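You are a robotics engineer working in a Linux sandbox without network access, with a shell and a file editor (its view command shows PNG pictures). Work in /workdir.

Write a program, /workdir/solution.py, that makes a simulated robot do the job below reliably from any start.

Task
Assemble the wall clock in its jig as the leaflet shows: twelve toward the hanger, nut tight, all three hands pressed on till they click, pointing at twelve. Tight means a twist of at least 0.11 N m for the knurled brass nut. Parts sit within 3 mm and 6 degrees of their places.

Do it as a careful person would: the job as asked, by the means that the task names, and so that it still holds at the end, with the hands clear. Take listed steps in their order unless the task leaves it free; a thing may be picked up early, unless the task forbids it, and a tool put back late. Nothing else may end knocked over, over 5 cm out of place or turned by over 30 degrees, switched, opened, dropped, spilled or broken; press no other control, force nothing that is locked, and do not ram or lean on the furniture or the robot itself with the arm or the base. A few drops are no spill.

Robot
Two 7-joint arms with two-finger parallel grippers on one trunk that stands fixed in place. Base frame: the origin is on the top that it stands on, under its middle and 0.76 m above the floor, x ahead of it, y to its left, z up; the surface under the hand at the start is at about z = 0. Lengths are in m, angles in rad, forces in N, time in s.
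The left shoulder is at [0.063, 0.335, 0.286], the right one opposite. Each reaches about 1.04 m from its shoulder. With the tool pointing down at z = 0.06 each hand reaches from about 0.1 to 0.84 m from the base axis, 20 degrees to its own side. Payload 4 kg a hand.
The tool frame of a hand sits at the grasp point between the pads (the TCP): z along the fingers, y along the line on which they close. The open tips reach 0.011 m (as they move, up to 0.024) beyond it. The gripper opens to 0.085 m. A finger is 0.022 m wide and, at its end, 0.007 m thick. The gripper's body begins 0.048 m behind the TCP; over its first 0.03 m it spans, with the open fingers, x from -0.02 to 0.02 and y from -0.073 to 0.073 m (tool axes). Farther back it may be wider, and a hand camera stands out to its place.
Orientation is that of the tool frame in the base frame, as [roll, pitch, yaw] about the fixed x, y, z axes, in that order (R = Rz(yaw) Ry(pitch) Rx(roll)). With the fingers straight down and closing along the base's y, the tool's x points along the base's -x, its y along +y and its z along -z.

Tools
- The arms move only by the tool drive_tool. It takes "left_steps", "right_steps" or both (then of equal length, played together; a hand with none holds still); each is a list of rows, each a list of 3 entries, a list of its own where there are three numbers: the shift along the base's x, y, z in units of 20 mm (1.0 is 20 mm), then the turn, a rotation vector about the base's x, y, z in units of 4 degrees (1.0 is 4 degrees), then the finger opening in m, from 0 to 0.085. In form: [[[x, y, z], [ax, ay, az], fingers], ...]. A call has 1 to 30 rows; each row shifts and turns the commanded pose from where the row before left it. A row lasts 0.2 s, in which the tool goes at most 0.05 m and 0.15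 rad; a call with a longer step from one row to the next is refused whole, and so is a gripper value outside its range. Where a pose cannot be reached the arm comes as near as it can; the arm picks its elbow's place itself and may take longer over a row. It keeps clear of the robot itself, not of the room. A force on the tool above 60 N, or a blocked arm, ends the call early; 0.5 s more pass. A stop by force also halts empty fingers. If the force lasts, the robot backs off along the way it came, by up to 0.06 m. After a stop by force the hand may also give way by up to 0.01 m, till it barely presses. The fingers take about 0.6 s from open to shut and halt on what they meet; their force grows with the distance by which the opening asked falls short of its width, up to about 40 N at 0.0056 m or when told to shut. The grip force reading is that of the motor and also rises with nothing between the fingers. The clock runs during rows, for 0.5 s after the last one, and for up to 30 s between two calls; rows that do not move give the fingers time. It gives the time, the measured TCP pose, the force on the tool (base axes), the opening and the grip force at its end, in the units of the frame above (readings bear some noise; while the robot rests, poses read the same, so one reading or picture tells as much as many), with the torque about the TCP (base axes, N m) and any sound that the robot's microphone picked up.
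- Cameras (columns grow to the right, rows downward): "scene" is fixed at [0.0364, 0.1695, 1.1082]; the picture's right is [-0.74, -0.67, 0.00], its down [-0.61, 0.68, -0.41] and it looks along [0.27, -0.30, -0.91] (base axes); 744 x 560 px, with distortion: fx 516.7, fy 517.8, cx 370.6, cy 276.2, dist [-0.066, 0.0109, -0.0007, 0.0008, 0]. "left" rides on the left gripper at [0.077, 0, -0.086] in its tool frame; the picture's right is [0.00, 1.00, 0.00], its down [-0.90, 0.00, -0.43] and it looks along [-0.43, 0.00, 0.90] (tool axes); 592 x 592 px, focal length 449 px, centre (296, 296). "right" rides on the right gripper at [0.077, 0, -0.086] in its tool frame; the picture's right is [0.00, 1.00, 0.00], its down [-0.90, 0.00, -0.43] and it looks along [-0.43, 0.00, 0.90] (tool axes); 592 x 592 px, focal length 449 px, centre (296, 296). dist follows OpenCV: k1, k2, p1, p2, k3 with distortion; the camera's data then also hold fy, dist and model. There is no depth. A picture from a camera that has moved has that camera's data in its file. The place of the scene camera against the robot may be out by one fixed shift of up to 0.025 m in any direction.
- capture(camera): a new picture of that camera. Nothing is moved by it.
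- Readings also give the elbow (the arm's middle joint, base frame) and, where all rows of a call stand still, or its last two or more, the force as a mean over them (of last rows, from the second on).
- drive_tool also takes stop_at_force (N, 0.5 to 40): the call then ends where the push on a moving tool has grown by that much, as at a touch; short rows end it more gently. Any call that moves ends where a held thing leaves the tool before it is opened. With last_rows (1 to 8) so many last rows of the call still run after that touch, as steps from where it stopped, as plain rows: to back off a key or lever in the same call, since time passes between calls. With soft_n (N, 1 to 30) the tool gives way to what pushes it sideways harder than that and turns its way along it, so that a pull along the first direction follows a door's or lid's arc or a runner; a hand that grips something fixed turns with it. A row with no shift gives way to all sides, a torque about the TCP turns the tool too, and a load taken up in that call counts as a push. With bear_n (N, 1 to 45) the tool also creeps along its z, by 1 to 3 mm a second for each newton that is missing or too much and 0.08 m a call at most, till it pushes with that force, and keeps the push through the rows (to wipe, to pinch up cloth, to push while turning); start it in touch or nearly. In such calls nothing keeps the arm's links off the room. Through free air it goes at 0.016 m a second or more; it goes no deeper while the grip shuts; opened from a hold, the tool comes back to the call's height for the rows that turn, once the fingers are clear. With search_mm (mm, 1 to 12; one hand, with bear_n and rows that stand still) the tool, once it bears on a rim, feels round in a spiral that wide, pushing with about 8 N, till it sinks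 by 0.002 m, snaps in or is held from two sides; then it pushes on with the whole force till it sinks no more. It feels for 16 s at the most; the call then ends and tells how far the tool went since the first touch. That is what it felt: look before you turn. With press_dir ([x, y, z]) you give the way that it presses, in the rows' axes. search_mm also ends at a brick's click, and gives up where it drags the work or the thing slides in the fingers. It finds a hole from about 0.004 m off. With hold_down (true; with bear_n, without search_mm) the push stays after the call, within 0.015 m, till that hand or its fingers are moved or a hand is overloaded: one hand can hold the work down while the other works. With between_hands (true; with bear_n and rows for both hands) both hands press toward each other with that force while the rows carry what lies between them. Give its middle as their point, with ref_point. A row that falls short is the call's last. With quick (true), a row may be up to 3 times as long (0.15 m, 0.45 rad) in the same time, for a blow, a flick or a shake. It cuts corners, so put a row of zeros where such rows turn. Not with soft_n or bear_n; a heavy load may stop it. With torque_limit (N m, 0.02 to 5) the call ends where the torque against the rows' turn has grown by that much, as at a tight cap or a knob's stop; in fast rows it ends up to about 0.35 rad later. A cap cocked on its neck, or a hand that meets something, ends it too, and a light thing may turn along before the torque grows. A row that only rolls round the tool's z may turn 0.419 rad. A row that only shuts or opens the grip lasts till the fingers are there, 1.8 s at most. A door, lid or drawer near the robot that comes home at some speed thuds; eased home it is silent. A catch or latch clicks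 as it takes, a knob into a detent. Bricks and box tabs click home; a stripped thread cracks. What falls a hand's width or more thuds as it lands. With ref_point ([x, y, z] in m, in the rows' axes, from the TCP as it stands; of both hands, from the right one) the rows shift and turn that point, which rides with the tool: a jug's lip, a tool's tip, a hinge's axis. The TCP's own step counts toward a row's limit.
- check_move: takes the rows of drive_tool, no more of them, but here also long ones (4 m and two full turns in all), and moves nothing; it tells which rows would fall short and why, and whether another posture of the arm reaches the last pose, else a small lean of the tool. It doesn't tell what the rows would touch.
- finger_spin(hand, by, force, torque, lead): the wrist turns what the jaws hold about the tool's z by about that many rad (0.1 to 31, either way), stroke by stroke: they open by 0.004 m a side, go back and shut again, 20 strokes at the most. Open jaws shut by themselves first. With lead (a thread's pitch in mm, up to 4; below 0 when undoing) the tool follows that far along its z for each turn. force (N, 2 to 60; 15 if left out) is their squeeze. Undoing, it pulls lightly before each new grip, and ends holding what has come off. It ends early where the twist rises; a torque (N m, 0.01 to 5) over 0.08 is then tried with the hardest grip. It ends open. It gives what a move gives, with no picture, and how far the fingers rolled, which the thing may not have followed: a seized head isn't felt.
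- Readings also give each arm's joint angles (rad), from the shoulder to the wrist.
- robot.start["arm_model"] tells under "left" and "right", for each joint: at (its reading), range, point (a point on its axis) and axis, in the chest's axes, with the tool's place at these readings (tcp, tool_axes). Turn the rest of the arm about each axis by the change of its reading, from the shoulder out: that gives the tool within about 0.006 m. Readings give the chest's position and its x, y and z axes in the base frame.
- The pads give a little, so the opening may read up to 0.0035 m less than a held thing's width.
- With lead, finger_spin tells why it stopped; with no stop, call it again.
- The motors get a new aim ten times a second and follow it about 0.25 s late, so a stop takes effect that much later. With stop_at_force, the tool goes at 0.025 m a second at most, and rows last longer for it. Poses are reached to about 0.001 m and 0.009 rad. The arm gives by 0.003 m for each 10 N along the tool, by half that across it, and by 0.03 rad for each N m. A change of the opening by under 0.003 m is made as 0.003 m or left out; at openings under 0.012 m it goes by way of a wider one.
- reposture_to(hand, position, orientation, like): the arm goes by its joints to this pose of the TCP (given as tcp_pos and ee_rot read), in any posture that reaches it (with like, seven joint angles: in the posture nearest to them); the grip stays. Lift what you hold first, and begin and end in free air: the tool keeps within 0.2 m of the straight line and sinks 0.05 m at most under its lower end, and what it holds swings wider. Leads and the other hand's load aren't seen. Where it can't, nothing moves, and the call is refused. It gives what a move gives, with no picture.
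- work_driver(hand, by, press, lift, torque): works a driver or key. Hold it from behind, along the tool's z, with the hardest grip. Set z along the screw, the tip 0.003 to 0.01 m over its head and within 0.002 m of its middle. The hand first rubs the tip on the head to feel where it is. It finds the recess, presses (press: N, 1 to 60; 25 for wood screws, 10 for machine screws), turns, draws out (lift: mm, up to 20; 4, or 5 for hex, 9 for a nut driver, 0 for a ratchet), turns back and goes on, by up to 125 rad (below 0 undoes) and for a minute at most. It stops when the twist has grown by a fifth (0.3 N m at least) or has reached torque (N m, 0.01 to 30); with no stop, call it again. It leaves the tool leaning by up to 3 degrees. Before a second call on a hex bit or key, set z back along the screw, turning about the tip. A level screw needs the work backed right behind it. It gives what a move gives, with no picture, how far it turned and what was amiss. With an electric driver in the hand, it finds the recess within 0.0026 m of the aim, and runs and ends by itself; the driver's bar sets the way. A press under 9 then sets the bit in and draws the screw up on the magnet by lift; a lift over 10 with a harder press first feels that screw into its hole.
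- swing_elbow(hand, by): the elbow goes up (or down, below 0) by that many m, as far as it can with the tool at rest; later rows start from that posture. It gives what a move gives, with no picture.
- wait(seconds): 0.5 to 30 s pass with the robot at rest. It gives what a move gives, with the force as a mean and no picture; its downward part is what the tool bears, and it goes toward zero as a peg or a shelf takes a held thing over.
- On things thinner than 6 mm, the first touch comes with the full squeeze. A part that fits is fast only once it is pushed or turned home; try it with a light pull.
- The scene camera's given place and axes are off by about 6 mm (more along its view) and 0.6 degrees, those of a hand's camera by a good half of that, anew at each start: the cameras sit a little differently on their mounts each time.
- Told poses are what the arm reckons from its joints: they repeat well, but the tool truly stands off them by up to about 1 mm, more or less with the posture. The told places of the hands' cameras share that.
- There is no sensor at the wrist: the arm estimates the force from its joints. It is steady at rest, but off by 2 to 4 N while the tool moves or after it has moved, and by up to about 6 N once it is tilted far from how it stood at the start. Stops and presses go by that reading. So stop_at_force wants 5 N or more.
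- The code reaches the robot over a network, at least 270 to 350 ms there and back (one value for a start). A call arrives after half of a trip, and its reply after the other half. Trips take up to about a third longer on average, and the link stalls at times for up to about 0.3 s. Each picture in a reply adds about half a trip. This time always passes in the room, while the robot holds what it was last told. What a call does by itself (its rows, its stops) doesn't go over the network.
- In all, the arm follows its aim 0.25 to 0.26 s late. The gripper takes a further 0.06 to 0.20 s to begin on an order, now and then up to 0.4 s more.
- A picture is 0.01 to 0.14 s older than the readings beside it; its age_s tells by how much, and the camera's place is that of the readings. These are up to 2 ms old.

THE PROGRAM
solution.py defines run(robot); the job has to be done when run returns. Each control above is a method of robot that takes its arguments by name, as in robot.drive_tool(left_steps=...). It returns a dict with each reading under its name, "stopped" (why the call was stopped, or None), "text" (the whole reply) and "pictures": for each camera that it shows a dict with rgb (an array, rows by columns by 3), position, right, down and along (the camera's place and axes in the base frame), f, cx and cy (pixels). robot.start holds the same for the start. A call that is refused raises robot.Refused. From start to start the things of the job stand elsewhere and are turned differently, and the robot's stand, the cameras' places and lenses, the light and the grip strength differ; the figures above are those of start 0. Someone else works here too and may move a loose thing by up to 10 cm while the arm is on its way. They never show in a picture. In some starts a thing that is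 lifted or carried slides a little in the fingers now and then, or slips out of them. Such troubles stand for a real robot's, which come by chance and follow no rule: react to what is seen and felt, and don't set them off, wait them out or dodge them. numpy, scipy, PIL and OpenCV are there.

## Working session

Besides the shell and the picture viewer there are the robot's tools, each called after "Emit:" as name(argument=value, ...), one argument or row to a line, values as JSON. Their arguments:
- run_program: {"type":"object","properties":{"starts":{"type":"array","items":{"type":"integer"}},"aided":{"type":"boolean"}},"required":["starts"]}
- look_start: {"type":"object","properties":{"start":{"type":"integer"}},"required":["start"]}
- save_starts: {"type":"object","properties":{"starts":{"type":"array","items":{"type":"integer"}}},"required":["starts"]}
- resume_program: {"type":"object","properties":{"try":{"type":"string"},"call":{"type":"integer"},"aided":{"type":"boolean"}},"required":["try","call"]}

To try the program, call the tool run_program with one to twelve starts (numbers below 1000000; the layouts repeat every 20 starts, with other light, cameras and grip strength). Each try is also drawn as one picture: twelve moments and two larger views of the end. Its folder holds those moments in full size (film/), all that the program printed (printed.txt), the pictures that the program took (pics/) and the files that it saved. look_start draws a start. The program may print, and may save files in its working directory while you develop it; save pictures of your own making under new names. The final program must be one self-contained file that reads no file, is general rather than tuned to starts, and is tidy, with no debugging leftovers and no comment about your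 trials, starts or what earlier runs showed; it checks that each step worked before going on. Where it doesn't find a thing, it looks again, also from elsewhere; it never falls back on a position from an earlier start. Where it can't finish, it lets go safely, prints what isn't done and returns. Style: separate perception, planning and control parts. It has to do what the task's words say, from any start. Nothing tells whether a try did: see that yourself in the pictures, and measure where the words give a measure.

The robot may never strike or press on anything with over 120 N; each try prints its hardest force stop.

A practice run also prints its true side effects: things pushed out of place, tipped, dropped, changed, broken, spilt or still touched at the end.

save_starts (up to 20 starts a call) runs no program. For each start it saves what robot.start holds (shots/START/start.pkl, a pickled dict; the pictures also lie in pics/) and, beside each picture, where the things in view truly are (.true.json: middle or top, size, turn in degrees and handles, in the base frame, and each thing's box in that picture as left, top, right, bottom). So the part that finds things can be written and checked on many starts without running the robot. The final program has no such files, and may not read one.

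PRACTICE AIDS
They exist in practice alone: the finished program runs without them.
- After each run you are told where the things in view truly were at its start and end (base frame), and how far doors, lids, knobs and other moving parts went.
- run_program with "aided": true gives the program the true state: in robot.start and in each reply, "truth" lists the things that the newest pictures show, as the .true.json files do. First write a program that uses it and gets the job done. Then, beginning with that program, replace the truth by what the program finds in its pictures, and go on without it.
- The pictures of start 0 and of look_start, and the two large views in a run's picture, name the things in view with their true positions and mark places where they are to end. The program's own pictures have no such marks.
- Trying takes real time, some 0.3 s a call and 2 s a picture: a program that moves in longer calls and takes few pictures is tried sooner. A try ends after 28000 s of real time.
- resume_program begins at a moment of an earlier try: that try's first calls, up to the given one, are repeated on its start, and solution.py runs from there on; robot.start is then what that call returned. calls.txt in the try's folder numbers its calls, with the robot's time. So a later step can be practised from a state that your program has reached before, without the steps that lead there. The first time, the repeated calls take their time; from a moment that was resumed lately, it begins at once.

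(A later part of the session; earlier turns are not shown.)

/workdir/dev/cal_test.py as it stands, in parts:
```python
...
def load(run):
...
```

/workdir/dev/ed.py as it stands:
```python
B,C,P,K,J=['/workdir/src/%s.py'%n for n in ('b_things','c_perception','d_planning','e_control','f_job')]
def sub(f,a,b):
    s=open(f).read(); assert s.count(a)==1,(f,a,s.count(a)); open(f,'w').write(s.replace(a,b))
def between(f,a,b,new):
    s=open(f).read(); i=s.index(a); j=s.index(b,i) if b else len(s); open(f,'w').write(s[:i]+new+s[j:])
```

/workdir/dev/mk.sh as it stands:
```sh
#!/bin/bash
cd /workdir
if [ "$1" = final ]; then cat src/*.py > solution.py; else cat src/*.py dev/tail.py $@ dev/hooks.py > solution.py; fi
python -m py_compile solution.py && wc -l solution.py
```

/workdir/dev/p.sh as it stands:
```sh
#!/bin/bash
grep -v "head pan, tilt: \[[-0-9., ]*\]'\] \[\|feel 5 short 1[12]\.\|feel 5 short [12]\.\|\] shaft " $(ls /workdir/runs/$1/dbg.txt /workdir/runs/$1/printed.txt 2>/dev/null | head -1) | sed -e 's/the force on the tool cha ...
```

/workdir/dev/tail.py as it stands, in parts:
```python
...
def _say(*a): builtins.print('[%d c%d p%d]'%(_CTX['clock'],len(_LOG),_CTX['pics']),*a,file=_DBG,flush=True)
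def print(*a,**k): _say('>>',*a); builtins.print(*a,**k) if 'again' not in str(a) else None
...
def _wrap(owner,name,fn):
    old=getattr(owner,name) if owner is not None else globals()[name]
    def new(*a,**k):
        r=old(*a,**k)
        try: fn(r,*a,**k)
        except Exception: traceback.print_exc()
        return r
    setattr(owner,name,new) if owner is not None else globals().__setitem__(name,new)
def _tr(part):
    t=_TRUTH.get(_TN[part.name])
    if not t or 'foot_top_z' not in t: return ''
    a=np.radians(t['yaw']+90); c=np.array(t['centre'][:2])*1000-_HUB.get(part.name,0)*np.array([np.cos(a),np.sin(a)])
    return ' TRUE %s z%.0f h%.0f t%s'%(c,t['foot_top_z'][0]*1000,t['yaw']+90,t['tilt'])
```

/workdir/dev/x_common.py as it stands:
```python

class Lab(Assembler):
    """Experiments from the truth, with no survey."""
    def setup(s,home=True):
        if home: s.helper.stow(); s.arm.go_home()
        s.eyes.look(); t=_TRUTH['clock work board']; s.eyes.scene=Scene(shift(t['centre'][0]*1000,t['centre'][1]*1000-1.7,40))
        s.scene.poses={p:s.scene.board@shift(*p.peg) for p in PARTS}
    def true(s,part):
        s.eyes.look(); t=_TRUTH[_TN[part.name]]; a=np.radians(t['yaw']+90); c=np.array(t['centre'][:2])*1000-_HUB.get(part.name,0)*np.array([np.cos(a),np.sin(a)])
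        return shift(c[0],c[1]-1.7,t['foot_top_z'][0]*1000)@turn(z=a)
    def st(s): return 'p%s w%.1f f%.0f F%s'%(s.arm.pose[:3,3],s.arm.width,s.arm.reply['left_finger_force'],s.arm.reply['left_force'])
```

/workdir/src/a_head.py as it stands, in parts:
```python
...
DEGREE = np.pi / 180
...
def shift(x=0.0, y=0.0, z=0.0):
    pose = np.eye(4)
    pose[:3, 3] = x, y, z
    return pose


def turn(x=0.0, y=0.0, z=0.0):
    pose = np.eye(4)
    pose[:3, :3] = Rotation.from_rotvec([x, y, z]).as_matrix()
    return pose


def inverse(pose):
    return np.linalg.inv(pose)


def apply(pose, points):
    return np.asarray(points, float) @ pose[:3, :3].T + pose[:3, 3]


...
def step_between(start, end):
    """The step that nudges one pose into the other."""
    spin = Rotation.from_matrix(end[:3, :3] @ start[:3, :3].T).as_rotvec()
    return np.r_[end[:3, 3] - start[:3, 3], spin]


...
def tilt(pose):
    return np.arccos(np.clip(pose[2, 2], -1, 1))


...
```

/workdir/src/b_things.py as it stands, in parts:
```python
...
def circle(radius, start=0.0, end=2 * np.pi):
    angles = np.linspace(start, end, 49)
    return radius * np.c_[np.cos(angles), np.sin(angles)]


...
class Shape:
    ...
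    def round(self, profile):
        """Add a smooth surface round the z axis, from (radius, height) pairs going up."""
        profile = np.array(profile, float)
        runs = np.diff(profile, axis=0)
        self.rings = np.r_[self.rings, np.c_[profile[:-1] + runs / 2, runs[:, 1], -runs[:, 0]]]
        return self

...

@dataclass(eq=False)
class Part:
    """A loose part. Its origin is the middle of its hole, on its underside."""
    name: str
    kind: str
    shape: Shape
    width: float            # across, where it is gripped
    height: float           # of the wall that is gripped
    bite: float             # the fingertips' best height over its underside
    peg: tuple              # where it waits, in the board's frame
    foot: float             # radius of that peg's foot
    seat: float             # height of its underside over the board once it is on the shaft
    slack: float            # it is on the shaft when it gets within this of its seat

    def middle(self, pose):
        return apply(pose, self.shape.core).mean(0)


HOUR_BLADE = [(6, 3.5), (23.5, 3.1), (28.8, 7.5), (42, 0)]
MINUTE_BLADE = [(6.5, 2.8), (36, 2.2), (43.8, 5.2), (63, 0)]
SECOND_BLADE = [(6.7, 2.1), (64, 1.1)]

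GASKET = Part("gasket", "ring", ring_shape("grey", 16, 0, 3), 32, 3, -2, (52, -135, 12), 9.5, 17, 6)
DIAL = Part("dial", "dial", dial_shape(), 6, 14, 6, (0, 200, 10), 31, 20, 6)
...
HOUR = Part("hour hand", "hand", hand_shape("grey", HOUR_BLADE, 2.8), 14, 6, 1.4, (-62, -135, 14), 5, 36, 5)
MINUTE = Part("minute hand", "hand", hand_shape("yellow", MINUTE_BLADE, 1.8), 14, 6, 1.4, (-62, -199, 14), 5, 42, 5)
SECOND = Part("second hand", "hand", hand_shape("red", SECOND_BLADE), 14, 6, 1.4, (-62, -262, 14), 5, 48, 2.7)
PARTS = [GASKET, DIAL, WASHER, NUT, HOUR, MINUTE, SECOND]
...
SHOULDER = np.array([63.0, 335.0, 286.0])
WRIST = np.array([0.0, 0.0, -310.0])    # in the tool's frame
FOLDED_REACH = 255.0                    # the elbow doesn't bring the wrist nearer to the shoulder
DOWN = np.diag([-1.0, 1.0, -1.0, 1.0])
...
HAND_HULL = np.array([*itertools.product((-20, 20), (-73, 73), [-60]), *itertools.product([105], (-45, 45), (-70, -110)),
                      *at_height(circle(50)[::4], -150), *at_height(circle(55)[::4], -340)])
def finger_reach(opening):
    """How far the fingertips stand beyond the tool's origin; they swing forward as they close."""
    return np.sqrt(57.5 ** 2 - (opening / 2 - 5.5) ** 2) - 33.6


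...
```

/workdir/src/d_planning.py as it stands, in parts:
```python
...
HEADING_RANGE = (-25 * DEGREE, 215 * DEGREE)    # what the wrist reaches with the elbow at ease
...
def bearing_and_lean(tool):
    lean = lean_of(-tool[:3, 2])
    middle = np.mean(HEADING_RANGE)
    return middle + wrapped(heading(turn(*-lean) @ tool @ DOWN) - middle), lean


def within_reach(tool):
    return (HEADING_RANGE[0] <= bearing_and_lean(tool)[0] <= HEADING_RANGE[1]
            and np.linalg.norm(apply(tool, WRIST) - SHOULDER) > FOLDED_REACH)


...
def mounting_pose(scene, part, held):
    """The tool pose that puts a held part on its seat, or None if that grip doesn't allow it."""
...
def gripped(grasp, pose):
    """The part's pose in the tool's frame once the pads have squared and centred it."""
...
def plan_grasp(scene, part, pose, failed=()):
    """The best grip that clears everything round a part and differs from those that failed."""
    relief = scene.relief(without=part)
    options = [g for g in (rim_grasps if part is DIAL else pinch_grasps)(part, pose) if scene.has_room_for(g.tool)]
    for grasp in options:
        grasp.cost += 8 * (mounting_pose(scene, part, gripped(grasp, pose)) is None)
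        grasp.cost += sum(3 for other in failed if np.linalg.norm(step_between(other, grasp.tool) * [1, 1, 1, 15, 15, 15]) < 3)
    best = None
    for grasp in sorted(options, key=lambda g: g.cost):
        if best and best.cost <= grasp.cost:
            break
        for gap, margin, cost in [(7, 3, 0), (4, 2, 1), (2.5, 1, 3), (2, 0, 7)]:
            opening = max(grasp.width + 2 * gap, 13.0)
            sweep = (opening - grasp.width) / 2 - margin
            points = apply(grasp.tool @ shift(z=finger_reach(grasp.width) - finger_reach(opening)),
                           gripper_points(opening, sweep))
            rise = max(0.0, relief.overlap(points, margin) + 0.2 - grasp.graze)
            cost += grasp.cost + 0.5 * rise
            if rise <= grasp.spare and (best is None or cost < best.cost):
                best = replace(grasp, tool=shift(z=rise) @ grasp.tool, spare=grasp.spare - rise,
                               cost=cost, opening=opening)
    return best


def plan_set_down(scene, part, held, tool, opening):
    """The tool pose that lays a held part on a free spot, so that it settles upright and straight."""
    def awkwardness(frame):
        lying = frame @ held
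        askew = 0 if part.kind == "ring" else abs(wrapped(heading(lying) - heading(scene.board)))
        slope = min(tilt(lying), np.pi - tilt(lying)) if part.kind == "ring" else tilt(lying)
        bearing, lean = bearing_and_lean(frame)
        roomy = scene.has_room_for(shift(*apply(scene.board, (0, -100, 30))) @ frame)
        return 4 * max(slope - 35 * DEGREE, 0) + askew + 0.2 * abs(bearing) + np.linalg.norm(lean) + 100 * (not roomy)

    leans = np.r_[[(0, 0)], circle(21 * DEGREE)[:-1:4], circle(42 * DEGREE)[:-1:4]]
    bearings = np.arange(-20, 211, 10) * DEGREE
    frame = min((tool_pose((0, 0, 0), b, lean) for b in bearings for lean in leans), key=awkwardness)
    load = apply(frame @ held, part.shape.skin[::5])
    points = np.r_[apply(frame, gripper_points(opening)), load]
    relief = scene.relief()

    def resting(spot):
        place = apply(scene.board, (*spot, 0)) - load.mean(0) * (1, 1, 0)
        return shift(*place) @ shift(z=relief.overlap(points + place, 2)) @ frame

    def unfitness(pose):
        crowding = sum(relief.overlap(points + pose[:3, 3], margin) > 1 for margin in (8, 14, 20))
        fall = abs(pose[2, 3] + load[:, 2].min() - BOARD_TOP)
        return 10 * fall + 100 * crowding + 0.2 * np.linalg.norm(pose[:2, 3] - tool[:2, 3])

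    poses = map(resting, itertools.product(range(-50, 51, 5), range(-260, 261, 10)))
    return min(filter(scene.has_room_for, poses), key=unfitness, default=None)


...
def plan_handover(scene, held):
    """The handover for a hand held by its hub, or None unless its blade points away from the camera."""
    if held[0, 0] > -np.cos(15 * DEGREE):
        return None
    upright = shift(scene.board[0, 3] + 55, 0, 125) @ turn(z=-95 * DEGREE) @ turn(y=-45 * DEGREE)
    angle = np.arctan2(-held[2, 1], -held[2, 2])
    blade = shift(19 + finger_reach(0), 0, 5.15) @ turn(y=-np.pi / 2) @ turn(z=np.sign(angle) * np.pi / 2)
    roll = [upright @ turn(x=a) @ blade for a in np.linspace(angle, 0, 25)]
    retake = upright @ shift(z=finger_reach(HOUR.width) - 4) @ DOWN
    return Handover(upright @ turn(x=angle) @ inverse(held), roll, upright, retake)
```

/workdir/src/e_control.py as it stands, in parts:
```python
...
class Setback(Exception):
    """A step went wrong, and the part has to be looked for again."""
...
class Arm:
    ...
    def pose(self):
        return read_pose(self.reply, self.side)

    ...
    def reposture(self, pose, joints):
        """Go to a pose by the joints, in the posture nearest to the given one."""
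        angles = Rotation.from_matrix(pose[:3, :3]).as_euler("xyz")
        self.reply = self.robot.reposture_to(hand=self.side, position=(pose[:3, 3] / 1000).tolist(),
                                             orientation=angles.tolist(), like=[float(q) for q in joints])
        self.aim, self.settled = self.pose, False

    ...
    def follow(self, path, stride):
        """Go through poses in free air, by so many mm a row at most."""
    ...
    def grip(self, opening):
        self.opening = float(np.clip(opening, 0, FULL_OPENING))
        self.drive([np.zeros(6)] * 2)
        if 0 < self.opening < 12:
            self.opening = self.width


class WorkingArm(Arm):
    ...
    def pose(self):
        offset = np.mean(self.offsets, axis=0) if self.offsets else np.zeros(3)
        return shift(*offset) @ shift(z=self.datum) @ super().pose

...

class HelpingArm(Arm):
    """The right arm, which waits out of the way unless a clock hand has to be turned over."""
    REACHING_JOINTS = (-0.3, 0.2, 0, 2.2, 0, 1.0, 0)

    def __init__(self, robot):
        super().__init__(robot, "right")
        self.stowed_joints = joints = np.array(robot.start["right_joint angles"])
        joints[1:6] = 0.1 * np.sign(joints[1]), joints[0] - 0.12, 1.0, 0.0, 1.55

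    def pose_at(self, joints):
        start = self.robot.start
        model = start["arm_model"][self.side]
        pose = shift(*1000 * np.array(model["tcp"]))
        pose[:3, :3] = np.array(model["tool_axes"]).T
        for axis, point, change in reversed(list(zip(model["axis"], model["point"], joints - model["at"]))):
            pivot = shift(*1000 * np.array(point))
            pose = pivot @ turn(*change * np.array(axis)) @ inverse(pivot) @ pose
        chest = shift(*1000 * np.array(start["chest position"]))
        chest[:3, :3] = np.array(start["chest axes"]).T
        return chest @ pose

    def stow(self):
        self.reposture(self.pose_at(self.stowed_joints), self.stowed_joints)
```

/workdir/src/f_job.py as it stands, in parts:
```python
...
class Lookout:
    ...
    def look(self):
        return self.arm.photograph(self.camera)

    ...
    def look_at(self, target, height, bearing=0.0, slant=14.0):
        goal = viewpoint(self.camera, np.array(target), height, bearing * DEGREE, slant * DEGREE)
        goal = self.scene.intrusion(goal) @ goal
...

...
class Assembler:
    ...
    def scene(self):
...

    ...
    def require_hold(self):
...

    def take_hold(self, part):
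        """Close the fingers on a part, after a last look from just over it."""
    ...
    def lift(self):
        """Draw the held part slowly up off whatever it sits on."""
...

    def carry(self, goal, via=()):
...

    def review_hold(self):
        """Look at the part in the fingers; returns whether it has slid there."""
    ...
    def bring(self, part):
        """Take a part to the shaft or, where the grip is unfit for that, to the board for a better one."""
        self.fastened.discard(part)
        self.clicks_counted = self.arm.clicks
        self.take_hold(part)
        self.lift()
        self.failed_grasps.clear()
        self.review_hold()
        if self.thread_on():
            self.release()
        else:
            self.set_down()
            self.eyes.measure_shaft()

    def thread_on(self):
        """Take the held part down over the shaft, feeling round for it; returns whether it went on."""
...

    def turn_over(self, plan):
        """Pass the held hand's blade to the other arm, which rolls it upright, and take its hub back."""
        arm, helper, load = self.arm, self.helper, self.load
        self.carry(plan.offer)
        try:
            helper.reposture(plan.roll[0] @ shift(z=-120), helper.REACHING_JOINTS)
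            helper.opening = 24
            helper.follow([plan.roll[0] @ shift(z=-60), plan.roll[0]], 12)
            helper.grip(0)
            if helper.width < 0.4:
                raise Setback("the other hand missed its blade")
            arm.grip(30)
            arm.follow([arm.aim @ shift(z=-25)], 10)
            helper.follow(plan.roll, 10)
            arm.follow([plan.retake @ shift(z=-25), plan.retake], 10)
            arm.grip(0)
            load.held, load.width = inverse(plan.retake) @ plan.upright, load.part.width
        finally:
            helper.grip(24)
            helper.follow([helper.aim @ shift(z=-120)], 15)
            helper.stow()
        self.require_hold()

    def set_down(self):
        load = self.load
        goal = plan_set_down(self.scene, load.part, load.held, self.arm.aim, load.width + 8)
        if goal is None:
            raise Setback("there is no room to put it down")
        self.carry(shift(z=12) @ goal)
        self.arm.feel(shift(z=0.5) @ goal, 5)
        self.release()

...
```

View /workdir/runs/024_start323/film.png

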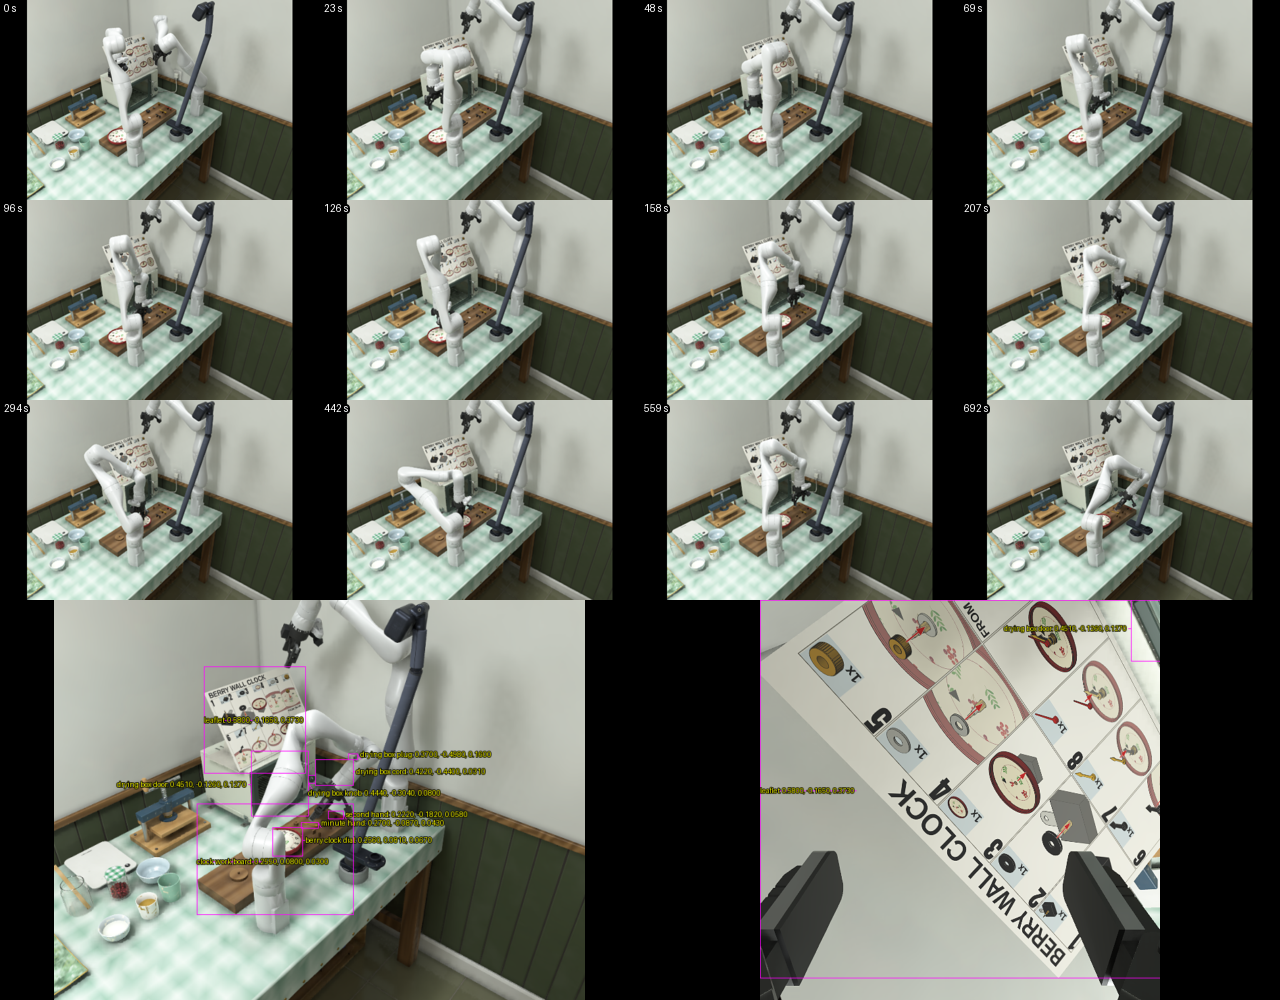

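```bash
cd /workdir/dev; cat > t15.py <<'E'
from data import *
np.set_printoptions(precision=2,suppress=True,linewidth=250)
st,L=pickle.load(open('/workdir/runs/023_start202/log.pkl','rb'))
class R: start=st
H=HelpingArm(R); m=st['arm_model']['right']; print(np.array(m['range']).T); print(H.stowed_joints)
import json
for t in json.load(open(glob.glob('/workdir/shots/2/pics/*scene.true.json')[0])) if glob.glob('/workdir/shots/2/pics/*scene.true.json') else []:
    if isinstance(t,dict) and ('leaflet' in t['name'] or 'door' in t['name']): print(t)
def ik(T,like):
    like=np.array(like,float)
    return least_squares(lambda q:np.r_[step_between(H.pose_at(q),T)*[1,1,1,200,200,200],(q-like)*1.0],like).x
def elbow(q):
    P=shift(*1000*np.array(m['point'][3]))
    for axis,point,ch in reversed(list(zip(m['axis'],m['point'],q-m['at']))[:3]):
        pv=shift(*1000*np.array(point)); P=pv@turn(*ch*np.array(axis))@inverse(pv)@P
    return P[:3,3]+[0,0,286]
line=shift(310,10,135)@turn(z=-95*DEGREE)@turn(y=-45*DEGREE)
B=line@shift(19+finger_reach(0))@turn(y=-np.pi/2)@turn(z=np.pi)
q={}
for psi in (-90,0,90):
    for back in (0,70):
        T=B@turn(z=psi*DEGREE)@shift(z=-back); q[psi,back]=ik(T,(0.42,0.25,0.15,2.45,-1.5,0.76,-0.47+psi*DEGREE)); print(psi,back,q[psi,back],elbow(q[psi,back]).round(),T[:3,0].round(1))
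def path(a,b):
    for t in np.linspace(0,1,6):
        x=a+t*(b-a); h=apply(H.pose_at(x),np.r_[HAND_HULL,[(0,0,24)]]); print('   ',H.pose_at(x)[:3,3].round(),'hull',h.min(0).round(),h.max(0).round(),'x low',h[h[:,2]<560][:,0].max(initial=0).round(),'elbow',elbow(x).round())
mid=np.array([0.3,-0.4,0.0,1.7,0,1.9,-0.5])
path(H.stowed_joints,mid); print(); path(mid,q[90,70]);print(); path(mid,q[-90,70])
E
python t15.py; ls ../shots/2 ../shots/2/pics 2>/dev/null | head -20; python - <<'E'
import pickle,glob,numpy as np
print([np.array(pickle.load(open(f,'rb'))['right_joint angles']).round(1).tolist() for f in sorted(glob.glob('/workdir/shots/*/start.pkl'))[:20]])
E
```

```text
[[-3.05 -2.2  -3.05  0.03 -3.05 -2.04 -3.05]
 [ 3.05  2.2   3.05  2.53  3.05  2.04  3.05]]
[-0.43  0.1  -0.55  1.    0.    1.55  2.65]
-90 0 [ 0.55  0.35  0.22  2.47 -1.67  0.77  1.08] [ 186. -259.  681.] [ 1.  -0.1 -0. ]
-90 70 [ 0.26  0.15  0.09  2.44 -1.28  0.81  0.79] [ 123. -319.  702.] [ 1.  -0.1 -0. ]
0 0 [ 0.48  0.35  0.12  2.47 -1.67  0.73 -0.48] [ 190. -269.  681.] [-0.1 -0.7 -0.7]
0 70 [ 0.37  0.15  0.21  2.45 -1.28  0.83 -0.77] [ 122. -312.  702.] [-0.1 -0.7 -0.7]
90 0 [ 0.55  0.35  0.22  2.47 -1.67  0.77  4.22] [ 186. -259.  681.] [-1.   0.1 -0. ]
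90 70 [ 0.26  0.15  0.09  2.44 -1.28  0.81  3.93] [ 123. -319.  702.] [-1.   0.1 -0. ]
    [ 516. -289.  581.] hull [ 306. -378.  560.] [ 527. -213.  905.] x low 0.0 elbow [  92. -352.  705.]
    [ 450. -266.  550.] hull [ 274. -340.  528.] [ 494. -158.  886.] x low 459.0 elbow [  56. -335.  707.]
    [ 381. -258.  524.] hull [ 238. -319.  500.] [ 436. -154.  866.] x low 387.0 elbow [  16. -330.  704.]
    [ 311. -262.  499.] hull [ 202. -318.  475.] [ 394. -148.  843.] x low 315.0 elbow [ -25. -336.  698.]
    [ 242. -274.  474.] hull [ 168. -348.  450.] [ 352. -190.  816.] x low 352.0 elbow [ -63. -354.  688.]
    [ 175. -293.  448.] hull [ 135. -367.  424.] [ 293. -216.  791.] x low 293.0 elbow [ -95. -384.  674.]

    [ 175. -293.  448.] hull [ 135. -367.  424.] [ 293. -216.  791.] x low 293.0 elbow [ -95. -384.  674.]
    [ 196. -210.  395.] hull [ 146. -337.  372.] [ 323. -126.  737.] x low 323.0 elbow [ -54. -370.  689.]
    [ 213. -134.  356.] hull [ 153. -337.  335.] [342. -69. 677.] x low 301.0 elbow [ -10. -356.  700.]
    [240. -79. 322.] hull [ 171. -337.  304.] [360. -36. 612.] x low 350.0 elbow [  34. -343.  706.]
    [275. -55. 278.] hull [ 169. -340.  261.] [357. -37. 550.] x low 357.0 elbow [  78. -331.  706.]
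    [303. -69. 215.] hull [ 189. -348.  198.] [344. -52. 494.] x low 344.0 elbow [ 123. -319.  702.]

    [ 175. -293.  448.] hull [ 135. -367.  424.] [ 293. -216.  791.] x low 293.0 elbow [ -95. -384.  674.]
    [ 196. -210.  395.] hull [ 171. -338.  372.] [ 319. -151.  737.] x low 319.0 elbow [ -54. -370.  689.]
    [ 213. -134.  356.] hull [ 199. -335.  335.] [345. -94. 676.] x low 345.0 elbow [ -10. -356.  700.]
    [240. -79. 322.] hull [ 220. -335.  304.] [368. -58. 613.] x low 368.0 elbow [  34. -343.  706.]
    [275. -55. 278.] hull [ 237. -339.  261.] [390. -37. 550.] x low 390.0 elbow [  78. -331.  706.]
    [303. -69. 215.] hull [ 227. -348.  198.] [406. -52. 494.] x low 406.0 elbow [ 123. -319.  702.]
../shots/2:
pics
start.pkl

../shots/2/pics:
000_left.json
000_left.png
000_left.true.json
000_right.json
000_right.png
000_right.true.json
000_scene.json
000_scene.png
000_scene.true.json
[[-2.2, -0.7, -1.2, 1.5, -0.7, 1.8, -2.2], [0.5, -0.0, 0.0, 1.7, 0.0, 1.5, 2.7], [-2.2, -0.8, -1.3, 1.8, -0.7, 1.6, -2.1], [-0.4, 0.2, -0.9, 1.5, 0.2, 1.5, 2.6], [-0.8, 0.3, -1.3, 1.7, 0.3, 1.4, 2.5], [0.5, 0.3, 1.0, 1.6, -0.3, 1.3, -2.6], [-0.4, 0.3, -1.0, 1.6, 0.3, 1.4, 2.5], [0.2, 0.1, -0.4, 1.5, 0.0, 1.5, 2.5], [-0.4, 0.3, -0.9, 1.7, 0.2, 1.3, 2.6], [-0.3, 0.3, -0.8, 1.6, 0.2, 1.3, 2.5], [-0.4, 0.3, -1.0, 1.5, 0.3, 1.4, 2.5], [0.5, -0.0, 0.0, 1.7, 0.0, 1.5, 2.6], [-0.4, 0.2, -0.9, 1.5, 0.2, 1.5, 2.7], [0.6, 0.3, 1.1, 1.5, -0.3, 1.5, -2.7], [-0.1, 0.3, -0.8, 1.5, 0.2, 1.4, 2.5], [-0.1, 0.3, -0.8, 1.5, 0.2, 1.4, 2.5], [-0.2, 0.3, -0.8, 1.6, 0.2, 1.3, 2.5], [-0.4, 0.4, -1.0, 1.6, 0.3, 1.3, 2.4], [-0.3, 0.3, -0.9, 1.6, 0.2, 1.4, 2.6], [-0.2, 0.3, -0.8, 1.6, 0.2, 1.3, 2.5]]
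```

```bash
cd /workdir/dev; cp -r ../src src_024; cat > e1.py <<'E'
from ed import *
between(P,'@dataclass\nclass Handover',None,'''@dataclass
class Handover:
    """How a clock hand is turned over: the helper takes its blade, rolls it, and gives it back."""
    offer: np.ndarray       # the working tool as it offers the hand
    helping: np.ndarray     # the helping tool on the blade, at the middle of its wrist's range
    rolls: tuple            # of that tool about its z, before and after
    upright: np.ndarray     # the hand's pose after that
    retake: np.ndarray      # the working tool as it takes the hub again


def plan_handover(part, held):
    """The handover for a clock hand; None unless it is held by its hub with the blade away from the camera."""
    if part.kind != "hand" or held[0, 0] > -np.cos(15 * DEGREE) or abs(held[0, 3]) > 11:
        return None
    blade = shift(310, 15, 135) @ turn(z=-95 * DEGREE) @ turn(y=-45 * DEGREE)
    helping = blade @ shift(19 + finger_reach(0)) @ turn(y=-np.pi / 2) @ turn(z=np.pi)
    angle = np.arctan2(-held[2, 1], -held[2, 2])
    last = np.copysign(np.pi / 2, angle)
    offered, upright = (blade @ turn(x=roll) @ shift(z=-BLADE_HEIGHT) for roll in (angle, 0))
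    retake = upright @ shift(z=finger_reach(part.width) - 4) @ DOWN
    return Handover(offered @ inverse(held), helping, (last - angle, last), upright, retake)
''')
sub(B,'SECOND_BLADE = [(6.7, 2.1), (64, 1.1)]\n','SECOND_BLADE = [(6.7, 2.1), (64, 1.1)]\nBLADE_HEIGHT = 5.15         # of a blade\'s middle over the underside of its hub\n')
sub(B,'WRIST = np.array','OTHER_SHOULDER = SHOULDER * (1, -1, 1)\nWRIST = np.array')
sub(P,'''    return (HEADING_RANGE[0] <= bearing_and_lean(tool)[0] <= HEADING_RANGE[1]
            and np.linalg.norm(apply(tool, WRIST) - SHOULDER) > FOLDED_REACH)''','''    wrist = apply(tool, WRIST)
    return (HEADING_RANGE[0] <= bearing_and_lean(tool)[0] <= HEADING_RANGE[1]
            and np.linalg.norm(wrist - SHOULDER) > FOLDED_REACH
            and np.linalg.norm((wrist - OTHER_SHOULDER)[:2]) > 135)''')
between(P,'''        slope = min(tilt(lying), np.pi - tilt(lying)) if part.kind''','        bearing, lean = bearing_and_lean(frame)','''        slope = {"ring": min(tilt(lying), np.pi - tilt(lying)), "dial": tilt(lying),
                 "hand": abs(np.arcsin(np.clip(lying[2, 0], -1, 1)))}[part.kind]
''')
sub(P,'circle(21 * DEGREE)[:-1:4], circle(42 * DEGREE)[:-1:4]]','circle(15 * DEGREE)[:-1:4], circle(30 * DEGREE)[:-1:4]]')
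sub(P,'so that it settles upright and straight."""','so that it settles flat and straight."""')
sub(P,'''        grasp.cost += 8 * (mounting_pose(scene, part, gripped(grasp, pose)) is None)
''','''        held = gripped(grasp, pose)
        if mounting_pose(scene, part, held) is None:
            grasp.cost += 4 if plan_handover(part, held) else 8
''')
sub(P,'''    if part.kind != "hand" or held[0, 0] > -np.cos(15 * DEGREE) or abs(held[0, 3]) > 11:
        return None
''','''    angle = np.arctan2(-held[2, 1], -held[2, 2])
    if part.kind != "hand" or held[0, 0] > -np.cos(15 * DEGREE) or abs(held[0, 3]) > 11 or abs(angle) < 40 * DEGREE:
        return None
''')
sub(P,'''turn(z=np.pi)
    angle = np.arctan2(-held[2, 1], -held[2, 2])
''','''turn(z=np.pi)
''')
sub(P,'"""The handover for a clock hand; None unless it is held by its hub with the blade away from the camera."""','"""For a clock hand that is held rolled over, by its hub, with the blade away from the camera; else None."""')
sub(K,'''



class HelpingArm''','''


class HelpingArm''')
sub(K,'''    REACHING_JOINTS = (-0.3, 0.2, 0, 2.2, 0, 1.0, 0)
''','''    DRAWN_IN = np.array([0.1, -0.15, 0, 1.6, 0, 1.95, -0.5])    # joint angles; clear of the furniture
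    REACHING = np.array([0.45, 0.3, 0.15, 2.45, -1.55, 0.75, -0.55])
''')
between(K,'    def stow(self):',None,'''    def take_posture(self, joints):
        self.reposture(self.pose_at(joints), joints)

    def reach(self, pose, roll):
        """Go to a pose, rolled about its z. This is by the joints, as rows would swing the elbow outward."""
        self.reposture(pose @ turn(z=roll), self.REACHING - np.r_[np.zeros(6), roll])

    def stow(self):
        self.take_posture(self.stowed_joints)


''')
between(J,'    def turn_over(self, plan):','    def set_down(self):','''    def turn_over(self, plan):
        """Pass the held hand's blade to the other arm, which rolls it upright, and take its hub back."""
        arm, helper, load = self.arm, self.helper, self.load
        self.carry(plan.offer)
        roll, beside = plan.rolls[0], plan.helping @ shift(z=-70)
        helper.grip(30)
        helper.take_posture(helper.DRAWN_IN)
        helper.reach(beside, roll)
        try:
            helper.reach(plan.helping, roll)
            helper.grip(0)
            if helper.width < 0.4:
                raise Setback("the other hand missed its blade")
            arm.grip(30)
            arm.follow([arm.aim @ shift(z=-25)], 10)
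            roll = plan.rolls[1]
            helper.reach(plan.helping, roll)
            arm.follow([plan.retake @ shift(z=-25), plan.retake], 10)
            arm.grip(0)
            load.held, load.width = inverse(plan.retake) @ plan.upright, load.part.width
        finally:
            helper.grip(30)
            helper.reach(beside, roll)
            helper.take_posture(helper.DRAWN_IN)
            helper.stow()
        self.require_hold()

''')
sub(J,'''        self.review_hold()
        if self.thread_on():''','''        self.review_hold()
        handover = plan_handover(part, self.load.held)
        if handover:
            self.turn_over(handover)
            self.review_hold()
        if self.thread_on():''')
E
python e1.py; sed -i 's/^mid=np.array.*/mid=H.DRAWN_IN/; s/-0.47+psi/-0.47-psi/; s/shift(310,10,135)/shift(310,15,135)/' t15.py; cd ..; dev/mk.sh; cd dev; python t15.py; cat data.py | head -20
```

```text
1780 solution.py
[[-3.05 -2.2  -3.05  0.03 -3.05 -2.04 -3.05]
 [ 3.05  2.2   3.05  2.53  3.05  2.04  3.05]]
[-0.43  0.1  -0.55  1.    0.    1.55  2.65]
-90 0 [ 0.49  0.35  0.12  2.46 -1.69  0.73  1.08] [ 190. -267.  681.] [ 1.  -0.1 -0. ]
-90 70 [ 0.38  0.15  0.2   2.44 -1.3   0.82  0.8 ] [ 122. -311.  702.] [ 1.  -0.1 -0. ]
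0 0 [ 0.49  0.35  0.12  2.46 -1.69  0.72 -0.49] [ 190. -267.  681.] [-0.1 -0.7 -0.7]
0 70 [ 0.38  0.15  0.2   2.44 -1.3   0.82 -0.77] [ 122. -311.  702.] [-0.1 -0.7 -0.7]
90 0 [ 0.49  0.35  0.12  2.46 -1.69  0.72 -2.06] [ 190. -267.  681.] [-1.   0.1 -0. ]
90 70 [ 0.38  0.15  0.2   2.44 -1.3   0.82 -2.35] [ 122. -311.  702.] [-1.   0.1 -0. ]
    [ 516. -289.  581.] hull [ 306. -378.  560.] [ 527. -213.  905.] x low 0.0 elbow [  92. -352.  705.]
    [ 465. -286.  539.] hull [ 300. -361.  517.] [ 513. -177.  877.] x low 473.0 elbow [  75. -342.  706.]
    [ 410. -289.  505.] hull [ 292. -351.  481.] [ 471. -182.  849.] x low 414.0 elbow [  57. -335.  707.]
    [ 351. -295.  477.] hull [ 280. -357.  453.] [ 450. -185.  819.] x low 450.0 elbow [  37. -333.  706.]
    [ 290. -303.  456.] hull [ 258. -377.  432.] [ 414. -226.  800.] x low 414.0 elbow [  17. -335.  705.]
    [ 229. -312.  440.] hull [ 199. -392.  417.] [ 368. -235.  783.] x low 367.0 elbow [  -2. -342.  702.]

    [ 229. -312.  440.] hull [ 199. -392.  417.] [ 368. -235.  783.] x low 367.0 elbow [  -2. -342.  702.]
    [ 246. -228.  382.] hull [ 200. -357.  360.] [ 393. -175.  719.] x low 379.0 elbow [  24. -341.  705.]
    [ 256. -148.  342.] hull [ 200. -354.  322.] [ 402. -133.  657.] x low 356.0 elbow [  50. -338.  707.]
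    [270. -87. 310.] hull [ 209. -348.  285.] [395. -72. 598.] x low 395.0 elbow [  75. -332.  707.]
    [290. -57. 271.] hull [ 185. -342.  250.] [373. -39. 542.] x low 373.0 elbow [  99. -323.  705.]
    [303. -64. 215.] hull [ 189. -343.  198.] [344. -47. 494.] x low 344.0 elbow [ 122. -311.  702.]

    [ 229. -312.  440.] hull [ 199. -392.  417.] [ 368. -235.  783.] x low 367.0 elbow [  -2. -342.  702.]
    [ 246. -228.  382.] hull [ 233. -358.  360.] [ 394. -169.  719.] x low 383.0 elbow [  24. -341.  705.]
    [ 256. -148.  342.] hull [ 249. -354.  322.] [ 404. -110.  658.] x low 389.0 elbow [  50. -338.  707.]
    [270. -87. 310.] hull [ 253. -347.  293.] [396. -68. 597.] x low 396.0 elbow [  75. -332.  707.]
    [290. -57. 271.] hull [ 253. -343.  255.] [405. -39. 542.] x low 405.0 elbow [  99. -323.  705.]
    [303. -64. 215.] hull [ 227. -343.  198.] [406. -47. 494.] x low 406.0 elbow [ 122. -311.  702.]
import sys,pickle,glob,numpy as np,cv2,types
sys.path.insert(0,'/workdir/dev')
def build(parts=None):
    return ''.join(open(f).read() for f in sorted(glob.glob('/workdir/src/*.py')))
S=types.ModuleType('S'); sys.modules['S']=S; exec(compile(build(),'sol','exec'),S.__dict__)
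globals().update({k:v for k,v in S.__dict__.items() if not k.startswith('__')})
np.set_printoptions(precision=2,suppress=True,linewidth=250)
import cal_test
np.set_printoptions(precision=1,suppress=True,linewidth=250)
TN={'gasket':'rubber gasket','dial':'berry clock dial','washer':'steel washer','nut':'knurled brass nut','hour hand':'hour hand','minute hand':'minute hand','second hand':'second hand'}
HUB={'hour hand':17.5,'minute hand':28,'second hand':28.5}
def truth_pose(truth,part):
    t=truth.get(TN[part.name])
    if t is None: return None
    a=np.radians(t['yaw']+90); c=np.array(t['centre'][:2])*1000-HUB.get(part.name,0)*np.array([np.cos(a),np.sin(a)])
    return shift(*c,t['foot_top_z'][0]*1000)@turn(z=a)
class Old:
    def __init__(s,run):
        s.L,b=cal_test.load('/workdir/runs/'+run); x=cal_test.calib(s.L,'camb',verbose=False); x[:3]*=1000
        s.cam=Camera(); s.cam.mount=CAMERA_MOUNT@shift(*x[:3])@turn(*x[3:]); s.c={}; s.x=x
```

```bash
cd /workdir/dev; cat > e2.py <<'E'
from ed import *
sub(P,'shift(310, 15, 135) @ turn(z=-95 * DEGREE)','shift(318, 25, 135) @ turn(z=-100 * DEGREE)')
sub(P,'blade @ shift(19 + finger_reach(0))','blade @ shift(19 + max(held[0, 3], 0) + finger_reach(0))')
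E
python e2.py; cat > x3.py <<'E'

def _js(a): return np.round(a.reply[a.side+'_joint angles'],2).tolist(), a.reply[a.side+'_elbow']
_wrap(Arm,'grip',lambda r,s,*a:_say('   grip',s.side,'F',s.reply[s.side+'_force'],'w%.1f'%s.width))
_wrap(Arm,'reposture',lambda r,s,p,j:_say('   rep',s.side,s.pose[:3,3],step_between(p,s.pose)[:3],_js(s),'F',s.reply[s.side+'_force']))
class Assembler(Lab):
    def assemble(s):
        s.setup()
        s.eyes.views=[]; s.eyes.still_there=lambda p:True
        for part,roll in [(MINUTE,np.pi-0.01),(HOUR,-np.pi/2),(SECOND,-np.pi+0.01)]:
            s.eyes.look_at(s.scene.poses[part][:3,3],200)
            s.scene.poses[part]=s.true(part)@shift(z=0); s.scene.poses[part][2,3]=54.3
            s.take_hold(part); s.lift()
            real=s.load.held; s.load.held=real@shift(z=BLADE_HEIGHT)@turn(x=roll)@shift(z=-BLADE_HEIGHT)
            plan=plan_handover(part,s.load.held)
            s.turn_over(plan); s.load.held=s.load.held@shift(z=BLADE_HEIGHT)@turn(x=-roll)@shift(z=-BLADE_HEIGHT); s.load.width=s.arm.width
            s.eyes.look()
            s.set_down(); s.eyes.look_at(s.scene.poses[part][:3,3],200); _say(_tr(part))
        s.done=PARTS
E
cd ..; dev/mk.sh dev/x_common.py dev/x3.py
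```

```text
1809 solution.py
```

Emit:
run_program(
  starts=[2],
  aided=true,
)

```text
start 2: the program ran to its end; ended at 105 s after 35 calls; force stops 0; side effects: none; picture: runs/025_start2/film.png
truly, at the start (base frame, m): rubber gasket middle [0.307, -0.005, 0.054], turned -90.0 degrees; berry clock dial middle [0.255, 0.33, 0.057], turned -55.0 degrees; steel washer middle [0.307, -0.07, 0.053], turned -90.0 degrees; knurled brass nut middle [0.307, -0.132, 0.054], turned -90.0 degrees; hour hand middle [0.21, -0.005, 0.057], turned -90.0 degrees; minute hand middle [0.221, -0.069, 0.057], turned -90.0 degrees; second hand middle [0.221, -0.132, 0.058], turned -90.0 degrees; leaflet middle [0.58, -0.115, 0.373], turned -90.0 degrees; drying box door middle [0.451, -0.076, 0.127], turned to 0.0 degrees (shut 0.0, open 110.0); drying box knob middle [0.444, -0.254, 0.08], turned to -35.0 degrees (shut -35.0, open 35.0); drying box plug middle [0.37, -0.448, 0.16], turned 180.0 degrees; clock movement middle [0.268, 0.13, 0.066], turned -90.0 degrees; clock work board middle [0.255, 0.13, 0.03], turned -90.0 degrees; drying box cord middle [0.421, -0.39, 0.031]; press screw middle [0.67, 0.319, 0.203], turned to 0.0 degrees (shut 0.0, open 1620.0)
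truly, at the end (base frame, m): rubber gasket middle [0.307, -0.005, 0.054], turned -90.0 degrees; berry clock dial middle [0.255, 0.33, 0.057], turned -55.0 degrees; steel washer middle [0.307, -0.07, 0.053], turned -90.0 degrees; knurled brass nut middle [0.307, -0.132, 0.054], turned -90.0 degrees; hour hand middle [0.211, -0.005, 0.057], turned -90.0 degrees; minute hand middle [0.324, 0.062, 0.043], turned 171.0 degrees; second hand middle [0.221, -0.132, 0.058], turned -90.0 degrees; clock movement middle [0.268, 0.13, 0.066], turned -90.0 degrees; clock work board middle [0.255, 0.13, 0.03], turned -90.0 degrees; drying box door middle [0.451, -0.076, 0.127], turned to 0.0 degrees (shut 0.0, open 110.0); leaflet middle [0.58, -0.115, 0.373], turned -90.0 degrees
truly, parts that move: drying box door turns from 0 (shut) to 110 (open) degrees: 0 at the start, 0 to 0 on the way, 0 at the end; drying box knob turns from -35 (shut) to 35 (open) degrees: -35 at the start, -35 to -35 on the way, -35 at the end; press screw turns from 0 (shut) to 1620 (open) degrees: 0 at the start, 0 to 0 on the way, 0 at the end; press ram slides from 0 (shut) to 36 (open) mm: 0 at the start, 0 to 0 on the way, 0 at the end; press plate slides from 0 (shut) to 14 (open) mm: -0 at the start, -0 to -0 on the way, -0 at the end
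Stopped: it found no way there; nothing moved
Not fitted: gasket, dial, washer, nut, hour hand, minute hand, second hand
```

```bash
cd /workdir; dev/p.sh 025_start2 1 40 220; tail -12 runs/025_start2/calls.txt | cut -c1-300
```

```text
[2 c1 p0] rep right [ 515.6 -288.8 582.1] [-0.1 0.1 0.5] ([-0.48, 0.11, -0.61, 0.99, 0.02, 1.56, 2.64], [0.094, -0.3549, 0.705]) F [-0.4, 0.4, -1.4]
[4 c2 p0] rep left [249.9 79.6 319.8] [-0.1 -0.4 -0.2] ([0.58, 0.03, -0.35, 1.79, 0.01, 1.32, 2.21], [0.0729, 0.3279, 0.706]) F [-0.3, 0.1, -1.1]
[15 c10 p3] grip left F [-0.2, 2.7, 1.5] w13.9
[30 c14 p3] grip right F [-0.7, 0.5, -1.4] w30.4
[40 c15 p3] home right
[40 c15 p3] rep right [ 228.6 -311.9 440.4] [-0.2 -0. -0.1] ([0.04, -0.15, -0.05, 1.6, -0.0, 1.95, -0.48], [-0.002, -0.3379, 0.7019]) F [0.6, 2.5, 0.7]
[45 c16 p3] home right
[45 c16 p3] rep right [303.8 -53.6 214.6] [-0.3 0.2 -0.4] ([0.26, 0.13, -0.02, 2.48, -1.43, 0.69, 0.76], [0.1128, -0.3211, 0.703]) F [0.8, -0.5, -1.5]
[47 c17 p3] home right
[47 c17 p3] rep right [312.9 -5. 165.2] [ 0.2 0. -0.3] ([0.54, 0.34, 0.09, 2.48, -1.86, 0.67, 1.11], [0.184, -0.2621, 0.682]) F [0.5, 1.0, -0.2]
[49 c18 p3] grip right F [1.2, 0.8, -1.1] w1.5
[50 c19 p3] grip left F [0.0, 0.7, 2.5] w30.1
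[54 c21 p3] grip right F [0.4, 0.6, -0.8] w30.1
[65 c22 p3] home right
[65 c22 p3] rep right [304.2 -53.5 215.2] [0.1 0.3 0.2] ([0.36, 0.12, 0.08, 2.48, -1.42, 0.7, -2.38], [0.1101, -0.3168, 0.7031]) F [0.4, 1.4, -1.7]
[71 c23 p3] home right
[71 c23 p3] rep right [ 228.7 -311.4 441.1] [-0.1 0.5 0.6] ([0.09, -0.15, -0.01, 1.6, 0.0, 1.95, -0.5], [-0.0028, -0.3411, 0.702]) F [0.3, 0.9, 1.5]
[81 c24 p3] home right
[81 c24 p3] rep right [ 516.1 -288.3 581. ] [ 0.4 0.6 -0.6] ([-0.35, 0.1, -0.45, 1.0, -0.01, 1.55, 2.66], [0.0931, -0.3481, 0.705]) F [0.5, 0.2, 0.2]
[81 c24 p3] >> Stopped: it found no way there; nothing moved
[83 c25 p3] set down [262.4 38.4 48.8] t[ 180. -179.] h-0.1 [ 0. 0. -0.]
[96 c29 p3] grip left F [-1.4, 0.4, 3.4] w23.2
[99 c31 p3] grip left F [-1.2, 0.6, -0.7] w29.1
[104 c34 p3] >> Not fitted: gasket, dial, washer, nut, hour hand, minute hand, second hand
[104 c34 p3] end cpu 4
23 71.7 s reposture_to
24 81.8 s reposture_to
25 83.1 s drive_tool
26 91.0 s drive_tool
27 93.7 s drive_tool
28 95.4 s drive_tool
29 96.9 s drive_tool
30 98.3 s drive_tool
31 99.9 s drive_tool
32 101.4 s drive_tool
33 103.1 s drive_tool
34 104.8 s drive_tool
```

```bash
cd /workdir; grep -n "right" runs/023_start202/dbg.txt | cut -c1-200 | head -12; cd dev; python - <<'E'
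from ed import *
sub(J,'arm.follow([arm.aim @ shift(z=-25)], 10)','arm.follow([arm.aim @ shift(z=-20), arm.aim @ shift(z=-90)], 15)')
sub(J,'arm.follow([plan.retake @ shift(z=-25), plan.retake], 10)','arm.follow([plan.retake @ shift(z=-25), plan.retake], 12)')
E
cd ..; dev/mk.sh dev/x_common.py dev/x3.py
```

```text
1:[2 c1 p0]    rep right [ 515.7 -288.8  581.7] t[151. 173.] h154.2 ([-0.49, 0.1, -0.62, 1.0, 0.02, 1.55, 2.64], [0.093, -0.3551, 0.7048])
8:[36 c12 p2]   home right
9:[36 c12 p2]    rep right [ 299.9 -118.5  236. ] t[175. 135.] h174.4 ([-0.19, 0.08, -0.17, 2.41, 2.09, -0.93, 0.7], [0.0902, -0.342, 0.7049])
10:[39 c13 p2]     right [306.6 -32.9 151.2] t[175. 135.] h174.6 ([0.07, 0.42, -0.32, 2.48, 1.37, -0.58, 1.25], [0.231, -0.323, 0.67]) F [-3.4, 0.3, 3.2] w23.6
11:[40 c14 p2]    grip right F [-4.4, 1.9, 3.9] w1.5
14:[50 c19 p4]     right [307.6 -25.8 159.1] t[175. 135.] h-4.9 ([-0.26, 0.51, -0.81, 2.45, 1.3, -0.32, -1.84], [0.2529, -0.3891, 0.6549]) F [-3.4, 0.6, 1.9] w1.5
17:[54 c22 p4]    grip right F [-3.3, 0.3, 2.1] w23.9
18:[57 c25 p6]   !! drive_tool stopped in row 2 (right hand): the arm was blocked (upper arm on something outside); the commanded pose is now the measured one ['the right upper arm leant on something,
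19:[57 c25 p6] >> Stopped: stopped in row 2 (right hand): the arm was blocked (upper arm on something outside); the commanded pose is now the measured one
20:[58 c26 p6]   !! drive_tool None ['the right upper arm leant on something, up to 12 N', 'stops so far: 1'] [0.3115, 0.0164, 0.1426] 0.0139 
23:[66 c27 p6]   !! drive_tool stopped in row 30 (right hand): the force on the tool passed its limit at 72 N (the readings are from after the stop) (hand on the other arm); the commanded pose is now 
24:[68 c28 p6]   !! drive_tool stopped in row 6 (left hand): the force on the tool changed by as much as was asked (hand on the other arm); the commanded pose now lies on the row's line, as far along 
1809 solution.py
```

Emit:
run_program(
  starts=[2],
  aided=true,
)

```text
start 2: the program ran to its end; ended at 108 s after 35 calls; force stops 0; side effects: none; picture: runs/026_start2/film.png
truly, at the start (base frame, m): rubber gasket middle [0.307, -0.005, 0.054], turned -90.0 degrees; berry clock dial middle [0.255, 0.33, 0.057], turned -55.0 degrees; steel washer middle [0.307, -0.07, 0.053], turned -90.0 degrees; knurled brass nut middle [0.307, -0.132, 0.054], turned -90.0 degrees; hour hand middle [0.21, -0.005, 0.057], turned -90.0 degrees; minute hand middle [0.221, -0.069, 0.057], turned -90.0 degrees; second hand middle [0.221, -0.132, 0.058], turned -90.0 degrees; leaflet middle [0.58, -0.115, 0.373], turned -90.0 degrees; drying box door middle [0.451, -0.076, 0.127], turned to 0.0 degrees (shut 0.0, open 110.0); drying box knob middle [0.444, -0.254, 0.08], turned to -35.0 degrees (shut -35.0, open 35.0); drying box plug middle [0.37, -0.448, 0.16], turned 180.0 degrees; clock movement middle [0.268, 0.13, 0.066], turned -90.0 degrees; clock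 work board middle [0.255, 0.13, 0.03], turned -90.0 degrees; drying box cord middle [0.421, -0.39, 0.031]; press screw middle [0.67, 0.319, 0.203], turned to 0.0 degrees (shut 0.0, open 1620.0)
truly, at the end (base frame, m): rubber gasket middle [0.307, -0.005, 0.054], turned -90.0 degrees; berry clock dial middle [0.255, 0.33, 0.057], turned -55.0 degrees; steel washer middle [0.307, -0.07, 0.053], turned -90.0 degrees; knurled brass nut middle [0.307, -0.132, 0.054], turned -90.0 degrees; hour hand middle [0.211, -0.005, 0.057], turned -90.0 degrees; minute hand middle [0.325, 0.06, 0.043], turned 169.0 degrees; second hand middle [0.221, -0.132, 0.058], turned -90.0 degrees; clock movement middle [0.268, 0.13, 0.066], turned -90.0 degrees; clock work board middle [0.255, 0.13, 0.03], turned -90.0 degrees; drying box door middle [0.451, -0.076, 0.127], turned to 0.0 degrees (shut 0.0, open 110.0); leaflet middle [0.58, -0.115, 0.373], turned -90.0 degrees
truly, parts that move: drying box door turns from 0 (shut) to 110 (open) degrees: 0 at the start, 0 to 0 on the way, 0 at the end; drying box knob turns from -35 (shut) to 35 (open) degrees: -35 at the start, -35 to -35 on the way, -35 at the end; press screw turns from 0 (shut) to 1620 (open) degrees: 0 at the start, 0 to 0 on the way, 0 at the end; press ram slides from 0 (shut) to 36 (open) mm: 0 at the start, 0 to 0 on the way, 0 at the end; press plate slides from 0 (shut) to 14 (open) mm: -0 at the start, -0 to -0 on the way, -0 at the end
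Stopped: it found no way there; nothing moved
Not fitted: gasket, dial, washer, nut, hour hand, minute hand, second hand
```

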